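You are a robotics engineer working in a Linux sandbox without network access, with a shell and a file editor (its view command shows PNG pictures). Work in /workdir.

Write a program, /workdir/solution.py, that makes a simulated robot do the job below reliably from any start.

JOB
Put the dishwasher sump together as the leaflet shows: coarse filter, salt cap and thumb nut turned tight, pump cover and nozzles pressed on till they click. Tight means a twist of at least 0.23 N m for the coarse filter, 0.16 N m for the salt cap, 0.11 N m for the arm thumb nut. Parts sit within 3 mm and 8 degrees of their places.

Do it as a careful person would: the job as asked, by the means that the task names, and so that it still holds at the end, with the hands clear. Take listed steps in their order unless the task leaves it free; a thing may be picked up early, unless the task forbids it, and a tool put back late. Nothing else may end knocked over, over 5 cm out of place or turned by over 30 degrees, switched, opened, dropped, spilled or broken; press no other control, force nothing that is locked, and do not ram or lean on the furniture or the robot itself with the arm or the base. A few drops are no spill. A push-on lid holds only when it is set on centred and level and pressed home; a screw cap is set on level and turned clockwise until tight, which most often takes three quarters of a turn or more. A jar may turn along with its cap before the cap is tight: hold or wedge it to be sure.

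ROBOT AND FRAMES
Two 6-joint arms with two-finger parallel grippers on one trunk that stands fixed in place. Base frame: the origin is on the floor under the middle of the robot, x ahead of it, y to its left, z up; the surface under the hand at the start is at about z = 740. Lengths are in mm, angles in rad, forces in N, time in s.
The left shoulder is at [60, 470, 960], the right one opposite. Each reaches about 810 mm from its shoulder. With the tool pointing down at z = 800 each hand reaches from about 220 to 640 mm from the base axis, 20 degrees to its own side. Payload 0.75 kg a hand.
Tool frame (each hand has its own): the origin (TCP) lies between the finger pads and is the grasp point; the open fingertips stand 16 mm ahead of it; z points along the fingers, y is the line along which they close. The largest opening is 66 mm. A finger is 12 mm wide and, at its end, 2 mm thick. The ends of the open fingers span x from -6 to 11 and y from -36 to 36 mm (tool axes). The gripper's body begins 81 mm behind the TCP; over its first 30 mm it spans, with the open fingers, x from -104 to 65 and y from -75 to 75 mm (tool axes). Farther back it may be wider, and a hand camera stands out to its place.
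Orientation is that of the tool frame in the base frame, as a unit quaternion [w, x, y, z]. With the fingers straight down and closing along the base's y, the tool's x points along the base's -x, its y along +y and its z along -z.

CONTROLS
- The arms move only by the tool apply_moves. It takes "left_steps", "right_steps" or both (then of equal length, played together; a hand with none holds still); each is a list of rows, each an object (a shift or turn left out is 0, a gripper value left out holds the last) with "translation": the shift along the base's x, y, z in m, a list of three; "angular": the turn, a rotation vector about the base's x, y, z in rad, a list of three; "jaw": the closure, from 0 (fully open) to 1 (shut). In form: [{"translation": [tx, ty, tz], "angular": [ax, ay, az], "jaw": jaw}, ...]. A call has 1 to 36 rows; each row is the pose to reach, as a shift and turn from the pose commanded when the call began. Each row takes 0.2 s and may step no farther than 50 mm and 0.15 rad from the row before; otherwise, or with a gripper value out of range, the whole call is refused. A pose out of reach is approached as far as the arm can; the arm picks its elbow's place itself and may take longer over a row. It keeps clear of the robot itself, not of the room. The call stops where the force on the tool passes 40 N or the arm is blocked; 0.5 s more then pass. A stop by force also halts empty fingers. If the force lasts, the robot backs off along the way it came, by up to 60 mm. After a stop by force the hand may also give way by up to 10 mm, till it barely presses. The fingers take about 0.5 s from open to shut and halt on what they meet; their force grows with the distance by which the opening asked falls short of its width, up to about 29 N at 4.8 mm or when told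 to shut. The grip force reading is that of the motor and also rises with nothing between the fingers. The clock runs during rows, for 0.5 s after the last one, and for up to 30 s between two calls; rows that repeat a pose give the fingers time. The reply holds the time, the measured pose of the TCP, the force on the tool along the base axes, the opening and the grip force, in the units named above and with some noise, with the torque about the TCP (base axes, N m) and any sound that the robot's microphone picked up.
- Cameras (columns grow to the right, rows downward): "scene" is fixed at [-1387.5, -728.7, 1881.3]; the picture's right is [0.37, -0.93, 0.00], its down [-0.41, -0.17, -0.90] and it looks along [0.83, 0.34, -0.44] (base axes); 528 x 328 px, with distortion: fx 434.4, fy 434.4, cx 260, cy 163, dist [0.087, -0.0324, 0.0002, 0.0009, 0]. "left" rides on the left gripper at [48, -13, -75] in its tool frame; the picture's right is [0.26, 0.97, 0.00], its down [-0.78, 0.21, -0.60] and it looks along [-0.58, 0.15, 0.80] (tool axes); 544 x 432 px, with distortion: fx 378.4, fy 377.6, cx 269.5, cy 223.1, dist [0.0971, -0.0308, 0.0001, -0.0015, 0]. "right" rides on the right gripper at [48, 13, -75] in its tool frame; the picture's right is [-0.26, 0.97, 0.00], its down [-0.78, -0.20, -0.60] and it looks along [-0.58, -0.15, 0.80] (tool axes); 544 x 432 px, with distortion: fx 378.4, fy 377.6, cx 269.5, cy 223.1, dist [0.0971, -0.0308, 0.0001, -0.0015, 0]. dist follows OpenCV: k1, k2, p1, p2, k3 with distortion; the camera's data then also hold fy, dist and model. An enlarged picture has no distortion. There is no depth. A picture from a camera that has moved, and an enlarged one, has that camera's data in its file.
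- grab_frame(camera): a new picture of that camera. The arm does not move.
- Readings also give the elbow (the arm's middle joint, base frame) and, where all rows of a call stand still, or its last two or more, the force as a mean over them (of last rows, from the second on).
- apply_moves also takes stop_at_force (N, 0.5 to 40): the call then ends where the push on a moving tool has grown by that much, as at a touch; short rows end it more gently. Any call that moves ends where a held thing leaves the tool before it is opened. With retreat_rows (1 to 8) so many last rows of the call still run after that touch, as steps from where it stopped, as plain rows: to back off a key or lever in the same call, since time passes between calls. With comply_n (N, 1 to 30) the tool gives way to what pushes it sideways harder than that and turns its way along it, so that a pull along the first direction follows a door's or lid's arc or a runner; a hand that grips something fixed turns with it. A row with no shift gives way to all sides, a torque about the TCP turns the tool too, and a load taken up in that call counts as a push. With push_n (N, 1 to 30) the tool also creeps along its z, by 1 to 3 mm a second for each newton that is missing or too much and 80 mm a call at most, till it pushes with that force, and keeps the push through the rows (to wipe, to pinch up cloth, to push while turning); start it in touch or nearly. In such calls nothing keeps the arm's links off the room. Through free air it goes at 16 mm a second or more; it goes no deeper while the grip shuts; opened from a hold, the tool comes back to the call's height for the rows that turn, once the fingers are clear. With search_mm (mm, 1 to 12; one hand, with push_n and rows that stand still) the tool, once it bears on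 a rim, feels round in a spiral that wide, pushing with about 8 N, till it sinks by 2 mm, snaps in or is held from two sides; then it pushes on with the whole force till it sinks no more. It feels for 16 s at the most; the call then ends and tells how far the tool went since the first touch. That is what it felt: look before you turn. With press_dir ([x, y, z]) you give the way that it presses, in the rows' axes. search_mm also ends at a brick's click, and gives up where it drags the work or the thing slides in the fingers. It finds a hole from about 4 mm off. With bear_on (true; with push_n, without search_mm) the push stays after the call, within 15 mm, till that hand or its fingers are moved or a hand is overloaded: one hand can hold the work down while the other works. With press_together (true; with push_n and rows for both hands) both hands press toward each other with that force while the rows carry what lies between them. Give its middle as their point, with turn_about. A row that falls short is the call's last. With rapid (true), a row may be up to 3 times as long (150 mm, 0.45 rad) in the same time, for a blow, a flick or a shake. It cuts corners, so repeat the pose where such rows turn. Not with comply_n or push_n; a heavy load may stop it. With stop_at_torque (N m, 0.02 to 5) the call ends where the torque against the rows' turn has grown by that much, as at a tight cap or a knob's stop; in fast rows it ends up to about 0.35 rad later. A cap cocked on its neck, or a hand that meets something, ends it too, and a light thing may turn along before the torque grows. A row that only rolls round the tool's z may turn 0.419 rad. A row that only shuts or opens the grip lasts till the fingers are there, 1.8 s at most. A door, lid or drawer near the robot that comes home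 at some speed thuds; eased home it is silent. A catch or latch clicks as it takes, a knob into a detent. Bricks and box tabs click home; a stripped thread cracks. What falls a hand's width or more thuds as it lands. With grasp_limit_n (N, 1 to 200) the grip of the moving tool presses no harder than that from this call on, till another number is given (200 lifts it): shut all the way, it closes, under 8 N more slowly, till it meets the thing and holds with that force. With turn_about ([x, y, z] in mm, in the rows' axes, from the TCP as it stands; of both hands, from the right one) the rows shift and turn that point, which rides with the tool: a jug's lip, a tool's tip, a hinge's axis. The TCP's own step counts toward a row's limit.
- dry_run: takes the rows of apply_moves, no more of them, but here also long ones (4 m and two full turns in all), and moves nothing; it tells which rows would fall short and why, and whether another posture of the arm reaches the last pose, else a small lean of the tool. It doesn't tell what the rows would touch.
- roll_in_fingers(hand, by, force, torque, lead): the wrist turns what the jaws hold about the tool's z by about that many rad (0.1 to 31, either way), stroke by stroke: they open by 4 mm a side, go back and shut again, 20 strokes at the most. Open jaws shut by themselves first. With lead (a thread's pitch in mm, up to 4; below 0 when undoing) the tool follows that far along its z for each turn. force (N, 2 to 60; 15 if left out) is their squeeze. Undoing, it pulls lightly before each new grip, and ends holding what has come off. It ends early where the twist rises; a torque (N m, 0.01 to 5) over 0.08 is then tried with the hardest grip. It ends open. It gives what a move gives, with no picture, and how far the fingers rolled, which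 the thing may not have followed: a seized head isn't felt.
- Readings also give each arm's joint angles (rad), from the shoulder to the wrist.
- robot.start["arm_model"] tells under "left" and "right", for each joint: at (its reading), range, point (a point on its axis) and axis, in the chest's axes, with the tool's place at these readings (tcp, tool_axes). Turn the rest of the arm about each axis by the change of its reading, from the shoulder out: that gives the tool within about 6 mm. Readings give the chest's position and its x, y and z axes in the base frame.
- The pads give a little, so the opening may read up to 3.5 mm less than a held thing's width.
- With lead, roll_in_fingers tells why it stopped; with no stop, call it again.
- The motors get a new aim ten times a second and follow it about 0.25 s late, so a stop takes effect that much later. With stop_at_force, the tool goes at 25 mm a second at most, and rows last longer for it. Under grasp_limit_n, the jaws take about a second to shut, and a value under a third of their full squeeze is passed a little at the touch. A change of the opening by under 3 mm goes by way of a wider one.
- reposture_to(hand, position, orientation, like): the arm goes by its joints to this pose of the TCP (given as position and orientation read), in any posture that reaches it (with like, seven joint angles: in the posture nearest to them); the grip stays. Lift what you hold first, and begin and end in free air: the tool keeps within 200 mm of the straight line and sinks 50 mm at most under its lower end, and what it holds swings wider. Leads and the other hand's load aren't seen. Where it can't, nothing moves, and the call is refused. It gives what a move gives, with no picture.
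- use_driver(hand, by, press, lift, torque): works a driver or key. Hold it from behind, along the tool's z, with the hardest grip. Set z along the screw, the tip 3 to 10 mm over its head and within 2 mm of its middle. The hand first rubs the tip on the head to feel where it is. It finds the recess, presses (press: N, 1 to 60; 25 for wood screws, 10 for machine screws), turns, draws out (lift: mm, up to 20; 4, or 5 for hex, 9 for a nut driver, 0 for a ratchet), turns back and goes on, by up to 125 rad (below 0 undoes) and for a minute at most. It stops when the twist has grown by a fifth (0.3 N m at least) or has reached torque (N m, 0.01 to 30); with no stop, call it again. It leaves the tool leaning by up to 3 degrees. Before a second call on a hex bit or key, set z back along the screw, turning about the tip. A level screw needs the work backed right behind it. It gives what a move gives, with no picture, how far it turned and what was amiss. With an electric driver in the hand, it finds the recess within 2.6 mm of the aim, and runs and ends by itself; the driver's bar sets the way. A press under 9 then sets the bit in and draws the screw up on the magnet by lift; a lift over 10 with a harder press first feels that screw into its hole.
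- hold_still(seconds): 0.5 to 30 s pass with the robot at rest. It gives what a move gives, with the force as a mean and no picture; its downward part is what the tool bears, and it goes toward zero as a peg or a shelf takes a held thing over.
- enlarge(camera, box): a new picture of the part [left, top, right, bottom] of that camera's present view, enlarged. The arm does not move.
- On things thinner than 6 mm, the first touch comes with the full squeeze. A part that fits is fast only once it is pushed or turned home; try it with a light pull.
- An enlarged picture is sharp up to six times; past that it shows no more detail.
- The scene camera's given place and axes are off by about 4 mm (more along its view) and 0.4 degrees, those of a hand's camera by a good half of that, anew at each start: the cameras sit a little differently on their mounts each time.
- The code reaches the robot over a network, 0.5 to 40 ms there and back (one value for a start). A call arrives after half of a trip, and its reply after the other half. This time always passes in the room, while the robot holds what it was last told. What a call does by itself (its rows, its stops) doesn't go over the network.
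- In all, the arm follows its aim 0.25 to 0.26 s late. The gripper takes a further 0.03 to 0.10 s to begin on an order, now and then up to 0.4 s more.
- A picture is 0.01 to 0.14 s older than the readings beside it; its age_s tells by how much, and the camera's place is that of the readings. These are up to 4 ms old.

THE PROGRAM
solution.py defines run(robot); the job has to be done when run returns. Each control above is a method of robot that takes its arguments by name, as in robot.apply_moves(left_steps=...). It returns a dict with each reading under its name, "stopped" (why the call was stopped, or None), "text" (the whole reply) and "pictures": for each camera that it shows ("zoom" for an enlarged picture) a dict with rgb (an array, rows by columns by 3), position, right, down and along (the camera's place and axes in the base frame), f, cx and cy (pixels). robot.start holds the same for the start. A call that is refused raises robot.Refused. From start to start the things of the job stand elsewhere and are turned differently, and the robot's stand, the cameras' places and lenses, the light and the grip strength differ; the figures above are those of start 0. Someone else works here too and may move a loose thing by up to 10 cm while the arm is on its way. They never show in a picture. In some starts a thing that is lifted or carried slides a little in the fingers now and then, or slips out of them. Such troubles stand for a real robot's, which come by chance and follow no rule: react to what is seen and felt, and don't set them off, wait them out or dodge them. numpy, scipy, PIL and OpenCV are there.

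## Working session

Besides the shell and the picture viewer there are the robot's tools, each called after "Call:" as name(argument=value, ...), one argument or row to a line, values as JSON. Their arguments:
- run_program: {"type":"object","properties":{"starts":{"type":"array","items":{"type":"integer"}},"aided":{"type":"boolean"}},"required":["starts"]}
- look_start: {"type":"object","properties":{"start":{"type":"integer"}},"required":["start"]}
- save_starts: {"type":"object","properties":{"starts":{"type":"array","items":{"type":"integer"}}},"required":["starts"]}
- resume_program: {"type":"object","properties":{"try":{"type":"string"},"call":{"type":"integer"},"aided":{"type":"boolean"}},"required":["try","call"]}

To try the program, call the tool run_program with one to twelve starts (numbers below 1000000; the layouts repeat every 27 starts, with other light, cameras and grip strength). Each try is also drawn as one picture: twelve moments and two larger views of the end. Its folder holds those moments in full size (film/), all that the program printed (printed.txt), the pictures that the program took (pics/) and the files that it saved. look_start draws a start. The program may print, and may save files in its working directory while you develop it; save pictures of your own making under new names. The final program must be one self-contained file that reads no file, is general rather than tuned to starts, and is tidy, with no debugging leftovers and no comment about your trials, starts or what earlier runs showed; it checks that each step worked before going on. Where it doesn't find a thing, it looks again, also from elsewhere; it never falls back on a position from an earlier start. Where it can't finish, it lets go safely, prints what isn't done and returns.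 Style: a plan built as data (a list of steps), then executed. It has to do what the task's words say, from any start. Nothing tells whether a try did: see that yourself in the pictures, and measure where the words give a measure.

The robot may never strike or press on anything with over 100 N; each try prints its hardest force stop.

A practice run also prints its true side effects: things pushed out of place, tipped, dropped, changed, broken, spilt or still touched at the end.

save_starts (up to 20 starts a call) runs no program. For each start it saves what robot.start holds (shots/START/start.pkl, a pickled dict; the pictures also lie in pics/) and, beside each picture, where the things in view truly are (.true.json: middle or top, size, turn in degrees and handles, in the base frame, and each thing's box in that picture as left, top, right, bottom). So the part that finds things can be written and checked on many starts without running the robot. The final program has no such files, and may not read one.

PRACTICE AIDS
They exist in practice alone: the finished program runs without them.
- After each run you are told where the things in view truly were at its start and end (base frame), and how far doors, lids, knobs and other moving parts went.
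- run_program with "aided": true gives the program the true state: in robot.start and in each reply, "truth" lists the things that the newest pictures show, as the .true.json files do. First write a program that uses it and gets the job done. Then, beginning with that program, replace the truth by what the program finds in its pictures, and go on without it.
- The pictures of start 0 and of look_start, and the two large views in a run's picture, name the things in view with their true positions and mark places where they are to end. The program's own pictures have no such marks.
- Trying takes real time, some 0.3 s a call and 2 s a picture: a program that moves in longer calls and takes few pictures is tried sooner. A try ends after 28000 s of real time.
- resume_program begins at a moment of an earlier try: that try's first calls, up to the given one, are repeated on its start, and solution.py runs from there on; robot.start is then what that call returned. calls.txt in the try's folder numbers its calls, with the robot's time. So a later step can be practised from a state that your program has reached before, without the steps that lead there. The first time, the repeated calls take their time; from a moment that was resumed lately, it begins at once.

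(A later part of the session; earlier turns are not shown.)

```bash
cd /workdir; ls; ls src dev runs; wc -l src/*; cat src/a_geom.py src/b_view.py
```

```text
dev
lay.png
lay.py
m.png
m2.png
mont.py
pics
runs
shots
solution.py
src
start0
dev:
a1.py
a2.py
a3.py
a4.py
a5.py
a6.py
ba0.pkl
ba0.py
cal0.pkl
cal0.py
cal1.pkl
cal1.py
cal2.py
cal3.pkl
fing0.py
fing1.py
fing2.py
fk0.py
fr0.py
fr1.py
fr2.py
fr3.py
kin.py
lib.py
p0.py
p1.py
par1.pkl
plot.py
rec.py
show.py
sump0.pkl
sump0.py
x1.py
x2.py
x3.py
xh.py
zooms.pkl

runs:
003_start0
004_start0
005_start5
006_start0
007_start0
007_start2
007_start22
008_start0
009_start0
010_start0
011_start2
011_start22
012_start2
013_start0

src:
a_geom.py
b_view.py
c_arm.py
d_parts.py
e_world.py
ex1.py
ex_base.py
f_hand.py
  165 src/a_geom.py
  159 src/b_view.py
   57 src/c_arm.py
   95 src/d_parts.py
   84 src/e_world.py
   25 src/ex1.py
   47 src/ex_base.py
  152 src/f_hand.py
  784 total
import itertools
import math
from dataclasses import dataclass, field

import cv2
import numpy as np
from scipy.optimize import least_squares
from scipy.spatial import ConvexHull
from scipy.spatial.transform import Rotation

# ---------------------------------------------------------------- poses (4 x 4, mm)

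UP = np.array([0.0, 0.0, 1.0])


def turn(vector):
    return cv2.Rodrigues(np.asarray(vector, float))[0]


def turn_of(matrix):
    return Rotation.from_matrix(matrix[:3, :3]).as_rotvec()


def pose(position=(0, 0, 0), axes=None, yaw=0.0):
    result = np.eye(4)
    result[:3, :3] = turn(UP * yaw) if axes is None else axes
    result[:3, 3] = position
    return result


def inverse(frame):
    return pose(-frame[:3, :3].T @ frame[:3, 3], frame[:3, :3].T)


def carry(frame, points):
    return np.asarray(points, float) @ frame[:3, :3].T + frame[:3, 3]


def nudge(twist):
    """The pose of a shift (first three values) and a turn (last three)."""
    return pose(twist[:3], turn(twist[3:]))


def twist_of(frame):
    return np.r_[frame[:3, 3], turn_of(frame)]


def shifted(frame, shift):
    return pose(frame[:3, 3] + shift, frame[:3, :3])


def yaw_of(frame):
    return math.atan2(frame[1, 0], frame[0, 0])


def wrap(angle, period=2 * math.pi):
    return (angle + period / 2) % period - period / 2


def unit(vectors):
    return vectors / np.maximum(np.linalg.norm(vectors, axis=-1, keepdims=True), 1e-9)


def heading(angle):
    return np.array([math.cos(angle), math.sin(angle), 0.0])


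# ---------------------------------------------------------------- shapes

class Shape:
    """A solid made of turned profiles and convex blocks. It can be ray-cast and lists its edges."""

    def __init__(self):
        self.bands, self.band_colours = np.zeros((0, 6)), np.zeros((0, 3))
        self.circles, self.lines, self.blocks = [], [], []

    def lathe(self, profile, colour, at=(0, 0)):
        """Add a profile of (radius, height[, shade of the band up to here]) turned about the upright axis."""
        for before, here in zip(profile, profile[1:]):
            level = abs(here[0] - before[0]) / math.hypot(here[0] - before[0], here[1] - before[1])
            shade = here[2] if len(here) > 2 else 0.78 + 0.22 * level
            self.bands = np.vstack([self.bands, [*at, *before[:2], *here[:2]]])
            self.band_colours = np.vstack([self.band_colours, np.array(colour) * shade])
        self.circles += [(*at, *point[:2]) for point in profile if point[0] > 0]
        return self

    def block(self, corners, colour, holes=()):
        """Add the convex hull of these corners, less upright round holes (x, y, radius)."""
        hull = ConvexHull(corners)
        for face, neighbours in enumerate(hull.neighbors):
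            for k, other in enumerate(neighbours):
                if other > face and hull.equations[face, :3] @ hull.equations[other, :3] < 0.9999:
                    self.lines.append(hull.points[np.sort(np.delete(hull.simplices[face], k))])
        planes = np.unique(hull.equations.round(6), axis=0)
        self.blocks.append((planes, np.outer(0.78 + 0.22 * planes[:, 2], colour), holes))
        return self

    def prism(self, outline, low, high, colour, holes=()):
        return self.block([(x, y, z) for z in (low, high) for x, y in outline], colour, holes)

    def cast(self, origin, rays):
        """Where each ray first meets the solid (in ray lengths; inf if never), and the colour there."""
        depth, colour = np.full(len(rays), np.inf), np.zeros((len(rays), 3))
        with np.errstate(all="ignore"):
            if len(self.bands):
                hits = self._band_hits(origin, rays)
                depth, colour = hits.min(0), self.band_colours[hits.argmin(0)]
            for planes, colours, holes in self.blocks:
                slope = planes[:, :3] @ rays.T
                cross = -(planes[:, :3] @ origin + planes[:, 3])[:, None] / slope
                entry = np.where(slope < 0, cross, -np.inf)
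                hit = entry.max(0)
                good = (hit > 0) & (hit < np.where(slope > 0, cross, np.inf).min(0)) & (hit < depth)
                for x, y, radius in holes:
                    good &= np.hypot(origin[0] + hit * rays[:, 0] - x, origin[1] + hit * rays[:, 1] - y) > radius
                depth[good], colour[good] = hit[good], colours[entry.argmax(0)[good]]
        return depth, colour

    def _band_hits(self, origin, rays):
        x, y, r0, z0, r1, z1 = self.bands.T[:, :, None]
        dx, dy, dz = rays.T
        ox, oy, flat = origin[0] - x, origin[1] - y, (z0 == z1)[:, 0]
        hits = np.full((len(x), len(rays)), np.inf)
        t = (z0[flat] - origin[2]) / dz
        radius = np.hypot(ox[flat] + t * dx, oy[flat] + t * dy)
        hits[flat] = np.where(((radius - r0[flat]) * (radius - r1[flat]) <= 0) & (t > 0), t, np.inf)
        ox, oy, r0, z0, r1, z1 = (value[~flat] for value in (ox, oy, r0, z0, r1, z1))
        flare = (r1 - r0) / (z1 - z0)
        base = r0 + flare * (origin[2] - z0)
        a = dx * dx + dy * dy - (flare * dz) ** 2
        b = ox * dx + oy * dy - base * flare * dz
        root = np.sqrt(b * b - a * (ox * ox + oy * oy - base * base))
        for t in ((root - b) / a, (-root - b) / a):
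            z = origin[2] + t * dz
            hits[~flat] = np.minimum(hits[~flat], np.where(((z - z0) * (z - z1) <= 0) & (t > 0), t, np.inf))
        return hits

    def edges(self, eye, spacing):
        """Points and tangents along all creases and along the outlines seen from the eye."""
        lines, points, tangents = list(self.lines), [], []
        for x, y, r0, z0, r1, z1 in self.bands[self.bands[:, 3] != self.bands[:, 5]]:
            away = math.hypot(eye[0] - x, eye[1] - y)
            touch = r0 + (r1 - r0) / (z1 - z0) * (eye[2] - z0)
            if abs(touch) < away:
                for side in (-1, 1):
                    out = heading(math.atan2(eye[1] - y, eye[0] - x) + side * math.acos(touch / away))
                    lines.append(np.array([(x, y, z0) + r0 * out, (x, y, z1) + r1 * out]))
        for start, end in lines:
            count = int(math.dist(start, end) / spacing + 0.613)
            points.append(start + np.outer((np.arange(count) + 0.5) / max(count, 1), end - start))
            tangents.append(np.tile(unit(end - start), (count, 1)))
        for x, y, radius, z in self.circles:
            angle = np.linspace(0, 2 * math.pi, int(2 * math.pi * radius / spacing) + 4, endpoint=False)
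            out = np.c_[np.cos(angle), np.sin(angle), 0 * angle]
            points.append((x, y, z) + radius * out)
            tangents.append(np.cross(UP, out))
        return np.vstack(points), np.vstack(tangents)


def rounded(length, width, radius=0.0, at=(0, 0)):
    """The outline of a rectangle with round corners."""
    return [(at[0] + sx * (length / 2 - radius + radius * math.cos(angle)),
             at[1] + sy * (width / 2 - radius + radius * math.sin(angle)))
            for sx in (-1, 1) for sy in (-1, 1) for angle in np.linspace(0, math.pi / 2, 5 if radius else 1)]


# ---------------------------------------------------------------- pictures and edge fitting

class Picture:
    """One picture with its lens. Points are in the camera's frame: x right, y down, z along."""

    def __init__(self, data):
        self.rgb = cv2.GaussianBlur(np.asarray(data["rgb"], np.float32), (0, 0), 0.7)
        self.size = np.array(self.rgb.shape[1::-1])
        self.focal = np.array([data["f"], data.get("fy", data["f"])], float)
        self.centre = np.array([data["cx"], data["cy"]], float) - 0.5
        self.lens = np.array(data.get("dist", np.zeros(5)), float)
        axes = np.array([data["right"], data["down"], data["along"]], float).T
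        self.read = pose(data["position"], Rotation.from_matrix(axes).as_matrix())

    def project(self, points):
        depth = np.maximum(points[..., 2], 1.0)
        x, y = np.clip(points[..., 0] / depth, -1.3, 1.3), np.clip(points[..., 1] / depth, -1.3, 1.3)
        k1, k2, p1, p2, k3 = self.lens
        r2 = x * x + y * y
        gain = 1 + r2 * (k1 + r2 * (k2 + r2 * k3))
        bent = (x * gain + 2 * p1 * x * y + p2 * (r2 + 2 * x * x), y * gain + p1 * (r2 + 2 * y * y) + 2 * p2 * x * y)
        return np.stack(bent, -1) * self.focal + self.centre

    def rays(self, pixels):
        flat = ((np.asarray(pixels, float) - self.centre) / self.focal).reshape(-1, 1, 2)
        flat = cv2.undistortPoints(flat, np.eye(3), self.lens)[:, 0]
        return np.c_[flat, np.ones(len(flat))]

    def holds(self, pixels, margin=3):
        return ((pixels > margin) & (pixels < self.size - 1 - margin)).all(-1)

    def sample(self, pixels, image=None):
        grid = np.asarray(pixels, np.float32).reshape(len(pixels), -1, 2)
        image = self.rgb if image is None else image
        values = cv2.remap(image, grid, None, cv2.INTER_LINEAR, borderMode=cv2.BORDER_REPLICATE)
        return values.reshape(np.shape(pixels)[:-1] + image.shape[2:])


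def cast_all(things, rays):
    """Depth, colour and index of what each ray meets first among (shape, pose in the camera) pairs."""
    depth, colour, index = np.full(len(rays), np.inf), np.zeros((len(rays), 3)), np.full(len(rays), -1)
    for k, (shape, frame) in enumerate(things):
        hit, paint = shape.cast(inverse(frame)[:3, 3], rays @ frame[:3, :3])
        nearer = hit < depth
        depth[nearer], colour[nearer], index[nearer] = hit[nearer], paint[nearer], k
    return depth, colour, index


class Outline:
    """The edges of a shape that a picture should show, each with the change of colour across it."""

    def __init__(self, picture, shape, frame, others=(), spacing=4.0, clear=2.0):
        self.picture, self.frame = picture, frame
        self.step = spacing * np.linalg.norm(frame[:3, 3]) / picture.focal[0]
        points, tangents = shape.edges(inverse(frame)[:3, 3], self.step)
        seen = carry(frame, points)
        self.index = np.flatnonzero(picture.holds(picture.project(seen)) & (seen[:, 2] > 20))
        points, tangents, seen = points[self.index], tangents[self.index], seen[self.index]
        along = unit(picture.project(carry(frame, points + 0.1 * tangents)) - picture.project(seen))
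        self.points, self.normals = points, along[:, ::-1] * (-1, 1)
        self.change, self.known = np.zeros((len(points), 3)), np.zeros(len(points), bool)
        if not len(points):
            return
        rays = seen / seen[:, 2:]
        aside = np.c_[self.normals / picture.focal, np.zeros(len(rays))]
        things = [(shape, frame), *others]
        depth, colour, index = (value.reshape(3, len(rays), *value.shape[1:]) for value in
                                cast_all(things, np.vstack([rays, rays - 0.4 * aside, rays + 0.4 * aside])))
        self.change, self.known = colour[2] - colour[1], (index[1:] >= 0).all(0)
        keep = (depth[0] > seen[:, 2] - 0.6) & (index[1:] == 0).any(0)
        keep &= ~self.known | (np.linalg.norm(self.change, axis=1) > 18)
        if others:
            wide = cast_all(others, np.vstack([rays - clear * aside, rays + clear * aside]))[0].reshape(2, -1)
            keep &= wide.min(0) > seen[:, 2] - 0.6
        self.select(keep)

    def select(self, keep):
        for name in ("points", "normals", "change", "known", "index"):
            setattr(self, name, getattr(self, name)[keep])
        return self

    def pixels(self, frame=None):
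        return self.picture.project(carry(self.frame if frame is None else frame, self.points))

    def slopes(self):
        """How far each edge moves across itself (pixels) for each of the shape's six twists."""
        base, steps = self.pixels(), np.diag([0.01] * 3 + [1e-4] * 3)
        return np.stack([((self.pixels(self.frame @ nudge(step)) - base) * self.normals).sum(1) / step.sum()
                         for step in steps], 1)

    def strength(self, gradient):
        """How well these colour gradients (edges x places x 3) suit each edge."""
        signed = (gradient * unit(self.change)[:, None]).sum(2)
        return np.where(self.known[:, None], signed, np.linalg.norm(gradient, axis=2))

    def crossings(self, reach):
        """The strength of the edges found across each expected one, and how far off they lie."""
        offsets = np.arange(-reach - 2, reach + 3.0)
        along = self.normals[:, ::-1] * (-1, 1)
        grid = self.pixels()[:, None] + self.normals[:, None] * offsets[:, None]
        profile = sum(self.picture.sample(grid + k * along[:, None]) for k in (-1.5, 0, 1.5)) / 3
        strength = self.strength((profile[:, 2:] - profile[:, :-2]) / 2)
        before, here, after = strength[:, :-2], strength[:, 1:-1], strength[:, 2:]
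        peak = (here > before) & (here >= after) & (here > 2.0)
        fine = 0.5 * (before - after) / np.minimum(before - 2 * here + after, -1e-6)
        return np.where(peak, here, 0.0), offsets[2:-2] + np.where(peak, fine, 0.0)

    def best_shift(self, reach):
        """The shift of the whole outline in the picture (pixels) that suits best."""
        image = cv2.GaussianBlur(self.picture.rgb, (0, 0), 1.0)
        steps = np.arange(-reach, reach + 1, max(1.5, reach / 18))
        shifts = np.stack(np.meshgrid(steps, steps), -1).reshape(-1, 2)
        grid = self.pixels()[:, None] + shifts
        across = 1.2 * self.normals[:, None]
        strength = self.strength(self.picture.sample(grid + across, image) - self.picture.sample(grid - across, image))
        return shifts[np.tanh(strength / 16).sum(0).argmax()]


def match(strength, offsets, expected, slack):
    """For each edge the likeliest crossing near the expected offset: its offset and its weight."""
    merit = np.tanh(strength / 10) * np.exp(-0.5 * ((offsets - expected[:, None]) / slack) ** 2)
    rows, best = np.arange(len(merit)), merit.argmax(1)
    return offsets[rows, best], merit[rows, best]


@dataclass
class Fit:
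    frame: np.ndarray       # the shape's pose in the camera
    weight: np.ndarray      # what the edges tell about its six twists (inverse covariance)
    pull: np.ndarray        # which way they would still move it (weight times twist)
    share: float            # the share of the expected edges that were found
    count: int              # how many were expected


def fit_shape(picture, shape, prior, doubt, others=(), start=None):
    """Fit a shape's edges to a picture, given its expected pose and the covariance of its six twists."""
    frame, stiffness = prior if start is None else start, np.linalg.inv(doubt)
    outline = Outline(picture, shape, frame, others)
    if len(outline.points) < 8:
        return Fit(frame, np.zeros((6, 6)), np.zeros(6), 0.0, len(outline.points))
    slopes = outline.slopes()
    blur = np.sqrt(np.quantile(((slopes @ doubt) * slopes).sum(1), 0.8))
    if blur > 3.5:
        shift = outline.best_shift(min(3 * blur, 90))
        frame = frame @ nudge(np.linalg.solve(slopes.T @ slopes + stiffness, slopes.T @ (outline.normals @ shift)))
    for reach in (14, 8, 5, 3)[int(blur < 9) + int(blur < 2):]:
        outline = Outline(picture, shape, frame, others)
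        if len(outline.points) < 8:
            return Fit(frame, np.zeros((6, 6)), np.zeros(6), 0.0, len(outline.points))
        slopes, (strength, offsets) = outline.slopes(), outline.crossings(reach)
        drift, twist = twist_of(inverse(prior) @ frame), np.zeros(6)
        for slack in np.geomspace(reach * 0.7, max(0.8, reach / 5), 6):
            found, merit = match(strength, offsets, slopes @ twist, slack)
            weight, pull = slopes.T @ (slopes * merit[:, None]), slopes.T @ (merit * found)
            twist = np.linalg.solve(weight + stiffness, pull - stiffness @ drift)
        frame = frame @ nudge(twist)
    share = np.mean((np.abs(found - slopes @ twist) < 1.2 + picture.focal[0] / 2000) & (merit > 0.12))
    return Fit(frame, weight, pull - weight @ twist, float(share), len(found))
```

```bash
cd /workdir; cat src/c_arm.py src/d_parts.py src/e_world.py src/f_hand.py; cat dev/lib.py dev/rec.py
```

```text
# ---------------------------------------------------------------- the arm's geometry

class Arm:
    """Six joints from the shoulder out, counted alike for both sides."""

    LINKS = ((0, 0, 0), (0, 0, 0), (59.55, 0, 300), (0, 0, 200), (0, 0, 100), (0, 0, 104.7))
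    AXES = (2, 1, 1, 2, 1, 2)
    FINGERS = 95.0
    LOW = np.array([-2.9, -1.75, 0.42, -2.9, 0.2, -2.98])
    HIGH = np.array([2.9, 1.205, 2.9, 2.9, 2.1, 2.98])

    def __init__(self, side, start):
        self.side = side
        self.signs = np.array([-1, 1, 1, -1, 1, -1]) if side == "left" else np.ones(6)
        self.shoulder = np.round(np.add(start["chest position"], start["arm_model"][side]["point"][1]))

    def frames(self, joints):
        frame, frames = pose(self.shoulder), []
        for link, axis, angle in zip(self.LINKS, self.AXES, joints):
            frame = frame @ pose(link, turn(np.eye(3)[axis] * angle))
            frames.append(frame)
        return frames + [frame @ pose((0, 0, self.FINGERS))]

    def tool(self, joints):
        return self.frames(joints)[-1]

    def slopes(self, joints):
        """The shift of the TCP and the turn of the tool (base axes) for each joint."""
        frames = self.frames(joints)
        axes = np.array([frame[:3, axis] for frame, axis in zip(frames, self.AXES)])
        levers = frames[-1][:3, 3] - np.array([frame[:3, 3] for frame in frames[:6]])
        return np.c_[np.cross(axes, levers), axes].T

    def solve(self, tool):
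        """The joints that put the tool there, elbow up; not numbers where it is out of reach."""
        x, y, z = tool[:3, 3] - (self.LINKS[5][2] + self.FINGERS) * tool[:3, 2] - self.shoulder
        upper, lower = math.hypot(*self.LINKS[2]), self.LINKS[3][2] + self.LINKS[4][2]
        crook = math.atan2(self.LINKS[2][0], self.LINKS[2][2])
        cosine = (x * x + y * y + z * z - upper ** 2 - lower ** 2) / (2 * upper * lower)
        if abs(cosine) > 1:
            return np.full(6, np.nan)
        bend, waist = math.acos(cosine), math.atan2(y, x)
        lean = math.atan2(math.hypot(x, y), z) - math.atan2(lower * math.sin(bend), upper + lower * cosine)
        wrist = (turn((0, 0, waist)) @ turn((0, lean + bend, 0))).T @ tool[:3, :3]
        return np.array([waist, lean - crook, bend + crook, math.atan2(wrist[1, 2], wrist[0, 2]),
                         math.acos(min(1.0, max(-1.0, wrist[2, 2]))), math.atan2(wrist[2, 1], -wrist[2, 0])])

    def allows(self, joints):
        return bool((joints > self.LOW).all() and (joints < self.HIGH).all())

    def reading(self, reply):
        """The joints of a reply, made finer by its tool position."""
        joints = np.delete(reply[self.side + "_joint angles"], 2) * self.signs
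        slopes = self.slopes(joints)[:3]
        miss = reply[self.side + "_position"] - self.tool(joints)[:3, 3]
        return joints + slopes.T @ np.linalg.solve(slopes @ slopes.T + 4e4 * np.eye(3), miss)

# ---------------------------------------------------------------- the things of the job (mm, from their feet)

DECK = 47.0
FILTER_NECK, SALT_NECK, PUMP_WELL, SPINDLE, PIN = (-68, -8), (86, -32), (10, -44), (10, 34), (-96, 44)
INNER_PEG, OUTER_PEG, BLADE = 60.2, 106.3, 11.2


def sump_shape():
    grey, holes = (160, 162, 165), [(*FILTER_NECK, 23.2), (*SALT_NECK, 19.8)]
    shape = Shape().prism(rounded(240, 150, 10.2), 42.2, DECK, grey, holes)
    shape.prism(rounded(228.6, 138.8, 2), 4.6, 42.2, np.multiply(grey, 0.75), holes)
    shape.lathe([(26, DECK), (26, 57.5), (23.2, 57.5, 1.08), (23.2, 8, 0.55), (0, 8, 0.35)], grey, FILTER_NECK)
    shape.lathe([(23.8, DECK), (23.8, 62.7), (19.8, 62.7, 1.08), (19.8, 36, 0.55), (0, 36, 0.4)], grey, SALT_NECK)
    shape.lathe([(21.5, DECK), (21.5, 56.8, 0.55), (19.3, 56.8, 0.72), (19.3, DECK + 0.1, 0.35),
                 (2, DECK + 0.1, 0.8), (2, 62.4, 0.7), (0, 62.4, 1.3)], grey, PUMP_WELL)
    shape.lathe([(17.9, DECK), (13.4, 56, 0.88), (13.4, 85, 0.88), (6.9, 85, 1), (6.9, 117, 0.85), (0, 117, 1.05)],
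                grey, SPINDLE)
    shape.lathe([(2.7, DECK), (2.7, 57.8), (0, 57.8, 1.1)], grey, PIN)
    for y in (-60, 60):
        shape.prism(rounded(76, 4.4, 0, (-68, y)), DECK, 51.2, grey)
    return shape


def rest_shape():
    wood = (205, 160, 100)
    shape = Shape().prism(rounded(34, 66), 0, 3, np.multiply(wood, 0.85))
    for x in (-14.1, 14.1):
        shape.prism(rounded(5.8, 66, 0, (x, 0)), 3, 9, wood)
    return shape


def screen_shape():
    mesh, holes = (135, 135, 130), [(0, -8, 26.8), (-28, 44, 3.9)]
    shape = Shape().prism(rounded(84, 128, 8), 0, 2.2, mesh, holes)
    for x, y, radius in holes:
        shape.lathe([(radius, 2.2), (radius, 0)], mesh, (x, y))
    return shape.prism(rounded(32, 8, 0, (10, 42)), 2.2, 20, (70, 72, 75))


def spray_arm_shape():
    grey = (165, 168, 170)
    shape = Shape().lathe([(18.5, 0), (18.5, 13), (7.4, 13, 1), (7.4, 0, 0.5)], grey)
    for side in (-1, 1):
        widths = ((12, 12.4), (46, 15.5), (115.7, 11), (122, 7))
        shape.prism([(side * x, edge * y) for x, y in widths for edge in (-1, 1)], 1.2, BLADE, grey)
        for peg in (INNER_PEG, OUTER_PEG):
            shape.lathe([(3.9, BLADE), (3.9, 19), (0, 19)], (95, 96, 98), (side * peg, 0))
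    return shape


def round_shape(colour, *profile):
    return Shape().lathe(profile, colour)


def nozzle_shape(colour, height):
    return round_shape(colour, (8, 0), (8, height - 4, 0.75), (4.5, height, 0.9), (1.55, height, 1), (0, height, 0.25))


def finger_shape(opening):
    shape = Shape()
    for side in (-1, 1):
        tip = [(x, side * (opening / 2 + y), 15.65) for x in (-1.64, 8.39) for y in (0, 1.8)]
        root = [(x, side * (opening / 2 + y), -42) for x in (-21.7, 19.95) for y in (5.5, 27.1)]
        shape.block(tip + root, (45, 45, 45))
    return shape


def knuckle_shape(opening):
    shape, profile = Shape(), ((22, -34), (31, -46), (33, -56), (26, -72), (-30, -72), (-30, -45))
    for side in (-1, 1):
        shape.block([(x, side * (opening / 2 + y), z) for x, z in profile for y in (3, 27)], (45, 45, 45))
    return shape


SHAPES = {
    "sump": sump_shape(),
    "seal rest": rest_shape(),
    "seal": round_shape((40, 40, 38), *[(28.4 + round(2 * math.sin(k * math.pi / 4), 6),
                                         2 - round(2 * math.cos(k * math.pi / 4), 6), 1) for k in range(9)]),
    "impeller": round_shape((215, 200, 155), (16.6, 0), (16.6, 2.2, 0.7), (6.3, 2.2, 0.8), (6.3, 26, 0.85),
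                            (2.75, 26, 1.15), (2.75, 1, 0.4)),
    "flat screen": screen_shape(),
    "pump cover": round_shape((228, 226, 218), (25.4, 0), (25.4, 28.9, 0.82), (24, 30.3, 0.92), (8.5, 30.3, 1),
                              (8.5, 32, 0.9), (0, 32, 1)),
    "fine filter": round_shape((225, 225, 215), (22.8, 0), (22.8, 58, 0.9), (19.8, 58, 1), (19.8, 2, 0.6), (0, 2, 0.3)),
    "salt cap": round_shape((80, 165, 80), (28.2, 0), (28.2, 17.5, 0.7), (27, 19, 0.8), (0, 19, 1)),
    "bearing ring": round_shape((200, 60, 50), (13.8, 0), (13.8, 9, 0.7), (7.4, 9, 1), (7.4, 0, 0.5)),
    "coarse filter": round_shape((40, 135, 130), (18.5, 0), (18.5, 45.3, 0.6), (25.6, 45.3, 0.6), (25.6, 51.2, 0.8),
                                 (16, 51.2, 1), (16, 2, 0.5)).prism(rounded(44, 8), 51.2, 65, (40, 135, 130)),
    "spray arm": spray_arm_shape(),
    "thumb nut": round_shape((95, 96, 98), (14.8, 0), (14.8, 15, 0.55), (13.1, 17, 0.7), (0, 17, 1)),
    "blue nozzle": nozzle_shape((55, 100, 190), 15),
    "orange nozzle": nozzle_shape((250, 140, 50), 19),
}

# ---------------------------------------------------------------- what is known, and how well (a Kalman filter)

def adjoint(frame):
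    """Turns a twist given in a frame into the same twist in that frame's parent."""
    axes = frame[:3, :3]
    return np.block([[axes, np.cross(np.eye(3), frame[:3, 3]) @ axes], [np.zeros((3, 3)), axes]])


class World:
    """The joint errors of both arms and the poses of all things, with their common covariance."""

    def __init__(self):
        self.members, self.doubt = [], np.zeros((0, 0))

    def admit(self, member, spread):
        """Take in a member with six unknowns, and tell where they stand among all."""
        self.members.append(member)
        self.doubt = np.pad(self.doubt, (0, 6))
        slots = slice(len(self.doubt) - 6, len(self.doubt))
        self.loosen(slots, spread)
        return slots

    def loosen(self, slots, spread):
        self.doubt[slots, slots] += np.diag(np.square(spread))

    def between(self, base, thing):
        """A thing's pose in another, and how its twist depends on the unknowns."""
        (here, here_slopes), (there, there_slopes) = base.locate(), thing.locate()
        frame = inverse(here) @ there
        return frame, there_slopes - adjoint(inverse(frame)) @ here_slopes

    def learn(self, base, thing, frame, weight, pull=np.zeros(6)):
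        """Take in a measure of a thing's pose in another; the weight is its inverse covariance."""
        change = np.zeros(len(self.doubt))
        for _ in range(3):
            expected, slopes = self.between(base, thing)
            gain = self.doubt @ slopes.T @ np.linalg.inv(np.eye(6) + weight @ slopes @ self.doubt @ slopes.T)
            step = gain @ (weight @ (twist_of(inverse(expected) @ frame) + slopes @ change) + pull) - change
            for member in self.members:
                member.correct(step[member.slots])
            change += step
        self.doubt -= gain @ weight @ slopes @ self.doubt
        self.doubt = (self.doubt + self.doubt.T) / 2


class Thing:
    """Something with a pose in its parent: the room (None), a hand or another thing."""

    def __init__(self, world, name, parent, frame, spread):
        self.world, self.name, self.parent, self.frame = world, name, parent, frame
        self.shape = SHAPES.get(name)
        self.slots = world.admit(self, spread)

    def locate(self):
        if self.parent is None:
            frame, slopes = self.frame, np.zeros((6, len(self.world.doubt)))
        else:
            frame, slopes = self.parent.locate()
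            frame, slopes = frame @ self.frame, adjoint(inverse(self.frame)) @ slopes
        slopes[:, self.slots] += np.eye(6)
        return frame, slopes

    def pose(self):
        return self.frame if self.parent is None else self.parent.pose() @ self.frame

    def correct(self, twist):
        self.frame = self.frame @ nudge(twist)

    def loosen(self, spread):
        self.world.loosen(self.slots, spread)

    def hand_to(self, parent):
        """From now on it rides with another parent."""
        frame, slopes = self.world.between(parent, self)
        mapping = np.eye(len(self.world.doubt))
        mapping[self.slots] = slopes
        self.parent, self.frame, self.world.doubt = parent, frame, mapping @ self.world.doubt @ mapping.T

    def put(self, parent, frame, spread):
        """Forget where it was: it is about here."""
        self.parent, self.frame = parent, frame
        self.world.doubt[self.slots], self.world.doubt[:, self.slots] = 0, 0
        self.loosen(spread)

# ---------------------------------------------------------------- one hand: moving it past the joints' friction

DOWN = np.diag([-1.0, 1.0, -1.0])
FULL_OPENING = 66.0
ROLL = np.array([0, 0, 0, 0, 0, 1.0])


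def between_poses(start, end, share):
    axes = turn(share * turn_of(end[:3, :3] @ start[:3, :3].T)) @ start[:3, :3]
    return pose(start[:3, 3] + share * (end[:3, 3] - start[:3, 3]), axes)


class Hand:
    """Poses given to and by a hand are true ones; joints are as the motors read them."""

    STIFFNESS = np.array([135, 265, 227, 75, 70, 8.0]) * 1000       # N mm for a radian
    WIGGLE = 0.026

    def __init__(self, robot, world, side):
        self.robot, self.world, self.side = robot, world, side
        self.arm = Arm(side, robot.start)
        self.errors = np.zeros(6)
        self.slots = world.admit(self, np.radians([1.2, 1.0, 1.0, 2.5, 2.0, 2.8]))
        model = robot.start["arm_model"][side]
        tool = pose(np.add(model["tcp"], robot.start["chest position"]),
                    Rotation.from_matrix(np.transpose(model["tool_axes"])).as_matrix())
        self.mount = inverse(tool) @ Picture(robot.start["pictures"][side]).read
        self.camera = Thing(world, "camera", self, self.mount, [1.6, 1.6, 2.5, 0.004, 0.004, 0.004])
        self.trims, self.opening, self.held = np.zeros((3, 6)), FULL_OPENING, None
        self.note(robot.start)
        self.aim = self.joints
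        self.reset()

    def locate(self):
        tool, slopes = self.pose(), np.zeros((6, len(self.world.doubt)))
        slopes[:, self.slots] = np.kron(np.eye(2), tool[:3, :3].T) @ self.arm.slopes(self.joints + self.errors)
        return tool, slopes

    def pose(self):
        return self.arm.tool(self.joints + self.errors)

    def correct(self, change):
        self.errors = self.errors + change

    def solve(self, tool):
        return self.arm.solve(tool) - self.errors

    def reaches(self, tool):
        return self.arm.allows(self.solve(tool))

    def note(self, reply):
        self.reply, self.joints = reply, self.arm.reading(reply)
        self.width = reply[self.side + "_width"]
        self.force = np.array(reply[self.side + "_wrist_force"])
        self.torque = np.array(reply[self.side + "_ft_torque"])

    def reset(self):
        """Give the arm an absolute aim where it stands, so that its commanded pose is known."""
        self.aim = self.joints + self.lag(self.joints, np.zeros(6, int))
        tool = self.arm.tool(self.aim)
        orientation = np.roll(Rotation.from_matrix(tool[:3, :3]).as_quat(), 1)
        self.note(self.robot.reposture_to(hand=self.side, position=tool[:3, 3].tolist(), orientation=orientation.tolist()))

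    def lag(self, joints, ways):
        """How far the aim has to lead each joint that goes up (1), down (-1) or stays (0)."""
        lever = np.linalg.norm(self.arm.frames(joints)[5][:2, 3] - self.arm.shoulder[:2]) / 1000
        middle = np.array([0, -0.1 - 2.65 * lever, -0.39, 0, 0, 0])
        half = np.array([0.14, 0.26 + 1.67 * lever, 0.39, 0.04, 0.1, 0])
        return np.radians(middle + ways * half) + self.trims[ways, np.arange(6)]

    def play(self, aims, openings=None, **options):
        """Send these joint aims as rows, with more rows where they lie far apart. Tell why it stopped, if it did."""
        rows, last = [], self.aim
        for aim, opening in zip(aims, [self.opening] * len(aims) if openings is None else openings):
            step = twist_of(inverse(self.arm.tool(last)) @ self.arm.tool(aim))
            count = int(max(np.linalg.norm(step[:3]) / 42, np.linalg.norm(step[3:]) / 0.115, *abs(aim - last) / 0.115)) + 1
            rows += [(last + (aim - last) * (k + 1) / count, opening) for k in range(count)]
            last = aim
        while rows:
            start, steps = self.arm.tool(self.aim), []
            while rows and len(steps) < 36 and (not steps or np.linalg.norm(steps[-1]["angular"]) < 2.2):
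                self.aim, self.opening = rows.pop(0)
                tool = self.arm.tool(self.aim)
                steps.append({"translation": ((tool[:3, 3] - start[:3, 3]) / 1000).tolist(),
                              "angular": turn_of(tool[:3, :3] @ start[:3, :3].T).tolist(),
                              "jaw": float(np.clip(1 - self.opening / FULL_OPENING, 0, 1))})
            self.note(self.robot.apply_moves(**{self.side + "_steps": steps}, **options))
            if self.reply["stopped"]:
                self.aim = self.joints
                return self.reply["stopped"]
        return None

    def lead(self, path, push=0.0):
        """The aims that take the joints along a path, with a push downward (N), and the ways they last go."""
        aims, ways, mark = [], np.zeros(6, int), self.joints
        for joints in path:
            moved = abs(joints - mark) > 7e-4
            ways, mark = np.where(moved, np.sign(joints - mark), ways).astype(int), np.where(moved, joints, mark)
            if not aims:
                aims.append(self.joints + self.lag(self.joints, ways))
            aims.append(joints + self.lag(joints, ways) - push * self.arm.slopes(joints)[2] / self.STIFFNESS)
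        return aims, ways

    def wiggled(self, aims):
        """The robot lets its joints' aims stray until the tool's turn is half a degree off; a roll clears that."""
        aims = [*aims, aims[-1]]
        return [aim + self.WIGGLE * ROLL * ((len(aims) - k + 1) % 2) for k, aim in enumerate(aims)]

    def follow(self, path, rest=1, free=True, **options):
        """Go along a path of joints. In free air, learn from the miss at the end how large the friction is."""
        aims, ways = self.lead(path)
        aims = self.wiggled(aims)
        stopped = self.play(aims + aims[-1:] * rest, **options)
        if free and not stopped:
            self.trims[ways, np.arange(6)] += np.clip(path[-1] - self.joints, -0.006, 0.006) * abs(ways) * (0.3, 0.6, 0.5, 0, 0, 0)
        return stopped

    def line(self, tool, step, start=None):
        start = self.pose() if start is None else start
        count = int(math.dist(start[:3, 3], tool[:3, 3]) / step) + 1
        return [self.solve(between_poses(start, tool, (k + 1) / count)) for k in range(count)]

    def glide(self, tool, step=12.0, **options):
        return self.follow(self.line(tool, step), **options)

    def settle(self, tool, point, tolerance, tries=5):
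        """Bring a point of the tool to where it is at this pose. The light wrist joints make up for small misses."""
        goal = self.solve(tool)
        for _ in range(tries):
            miss = carry(tool, point) - carry(self.pose(), point)
            if np.linalg.norm(miss * (1, 1, 0.4)) < tolerance:
                return True
            heavy = np.where(abs(goal - self.joints) > np.radians([0.15, 0.15, 0.3, 99, 99, 99]), goal, self.joints)
            frame, slopes = self.arm.tool(heavy + self.errors), self.arm.slopes(heavy + self.errors)[:, 3:]
            shifts = slopes[:3] + np.cross(slopes[3:].T, frame[:3, :3] @ point).T
            wanted = np.r_[(carry(tool, point) - carry(frame, point)) * (1, 1, 0.4), 15 * turn_of(tool[:3, :3] @ frame[:3, :3].T)]
            heavy[3:] += np.linalg.lstsq(np.vstack([shifts * [[1], [1], [0.4]], 15 * slopes[3:]]), wanted, rcond=None)[0]
            self.follow([heavy])
        return np.linalg.norm((carry(tool, point) - carry(self.pose(), point)) * (1, 1, 0.4)) < tolerance

    def grip(self, opening, rows=3, **options):
        self.play([self.aim] * rows, [opening] * rows, **options)

    def look(self, box=None):
        """A new picture from this hand, whole or enlarged; it also tells where the joints are just now."""
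        if box is None:
            picture = Picture(self.robot.grab_frame(camera=self.side)["pictures"][self.side])
        else:
            picture = Picture(self.robot.enlarge(camera=self.side, box=box)["pictures"]["zoom"])
        self.joints = self.arm.solve(picture.read @ inverse(self.mount))
        return picture
import sys,pickle,json,glob,os,time
for f in sorted(glob.glob('/workdir/src/[a-w]_*.py')):
    exec(compile(open(f).read(),f,'exec'))
np.set_printoptions(suppress=True,linewidth=200,precision=2)
def draw(pic,things,others=(),scale=2,img=None,crop=None):
    im=cv2.resize(np.clip(pic.rgb,0,255).astype(np.uint8)[:,:,::-1],None,fx=scale,fy=scale,interpolation=cv2.INTER_CUBIC) if img is None else img
    for k,(sh,fr) in enumerate(things):
        o=Outline(pic,sh,fr,list(others)+[t for j,t in enumerate(things) if j!=k],spacing=6/scale)
        if not len(o.points):continue
        for u,kn in zip((o.pixels()+.5)*scale-.5,o.known):
            cv2.circle(im,tuple(np.round(u*8).astype(int)),5,[(0,0,255),(255,0,255),(0,200,0),(255,128,0)][k%4] if kn else (0,200,255),-1,cv2.LINE_AA,3)
    return im
def tile(ims,cols,out='/workdir/m.png',sc=1):
    ims=[cv2.resize(i,None,fx=sc,fy=sc,interpolation=cv2.INTER_AREA) if sc!=1 else i for i in ims]
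    H=max(i.shape[0] for i in ims);W=max(i.shape[1] for i in ims)
    M=np.zeros((H*-(-len(ims)//cols),W*cols,3),np.uint8)
    for k,i in enumerate(ims):M[k//cols*H:k//cols*H+i.shape[0],k%cols*W:k%cols*W+i.shape[1]]=i
    cv2.imwrite(out,M)
def bundle(make,par,free,pics,frames,others=None,reaches=(10,8,6,4,3,3),spread=(30,30,30,.2,.2,.2),psig=3.0,verbose=True):
    """joint fit of shape parameters and one pose per picture"""
    par=dict(par);frames=list(frames);n=len(free)
    for reach in reaches:
        sh=make(**par);shs=[make(**{**par,k:par[k]+1e-3}) for k in free];data=[]
        for j,(p,F) in enumerate(zip(pics,frames)):
            o=Outline(p,sh,F,others[j] if others else ());eye=inverse(F)[:3,3];base=o.pixels();J=[]
            full=len(sh.edges(eye,o.step)[0])
            for s2 in shs:
                P=s2.edges(eye,o.step)[0]
                if len(P)!=full: J.append(np.zeros(len(base)));continue
                d=((p.project(carry(F,P[o.index]))-base)*o.normals).sum(1)/1e-3
                d[np.abs(d)>200]=0;J.append(d)
            data.append((np.array(J).T.reshape(len(base),n),o.slopes(),*o.crossings(reach)))
        x=np.zeros(n+6*len(pics))
        for slack in np.geomspace(reach*.7,max(.8,reach/5),6):
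            H=np.diag(np.r_[np.full(n,1/psig**2),np.tile(1/np.square(spread),len(pics))]);g=np.zeros(len(x));res=[]
            for j,(A,B,st,of) in enumerate(data):
                idx=np.r_[np.arange(n),n+6*j+np.arange(6)];J=np.c_[A,B]
                f,m=match(st,of,J@x[idx],slack)
                H[np.ix_(idx,idx)]+=J.T@(J*m[:,None]);g[idx]+=J.T@(m*f)
                res.append(np.mean((np.abs(f-J@x[idx])<1.2)&(m>.12)))
            x=np.linalg.solve(H,g)
        for i,k in enumerate(free):par[k]+=x[i]
        frames=[F@nudge(x[n+6*j:n+6*j+6]) for j,F in enumerate(frames)]
    sd=np.sqrt(np.diag(np.linalg.inv(H)))
    if verbose:
        print('share',np.round(res,2));print(', '.join(f'{k}={par[k]:.2f}({sd[i]:.2f})' for i,k in enumerate(free)))
    return par,frames

class Recorder:
    def __init__(s, robot, log=None):
        s._r, s.start, s.Refused, s.log = robot, robot.start, robot.Refused, [('start', {}, robot.start)] if log is None else log
    def __getattr__(s, name):
        def call(**kw):
            out = getattr(s._r, name)(**kw); s.log.append((name, kw, dict(out))); return out
        return call
    def note(s, **kw): s.log[-1][2].update(kw)
    def save(s):
        import pickle; pickle.dump(s.log, open('log.pkl', 'wb'))
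```

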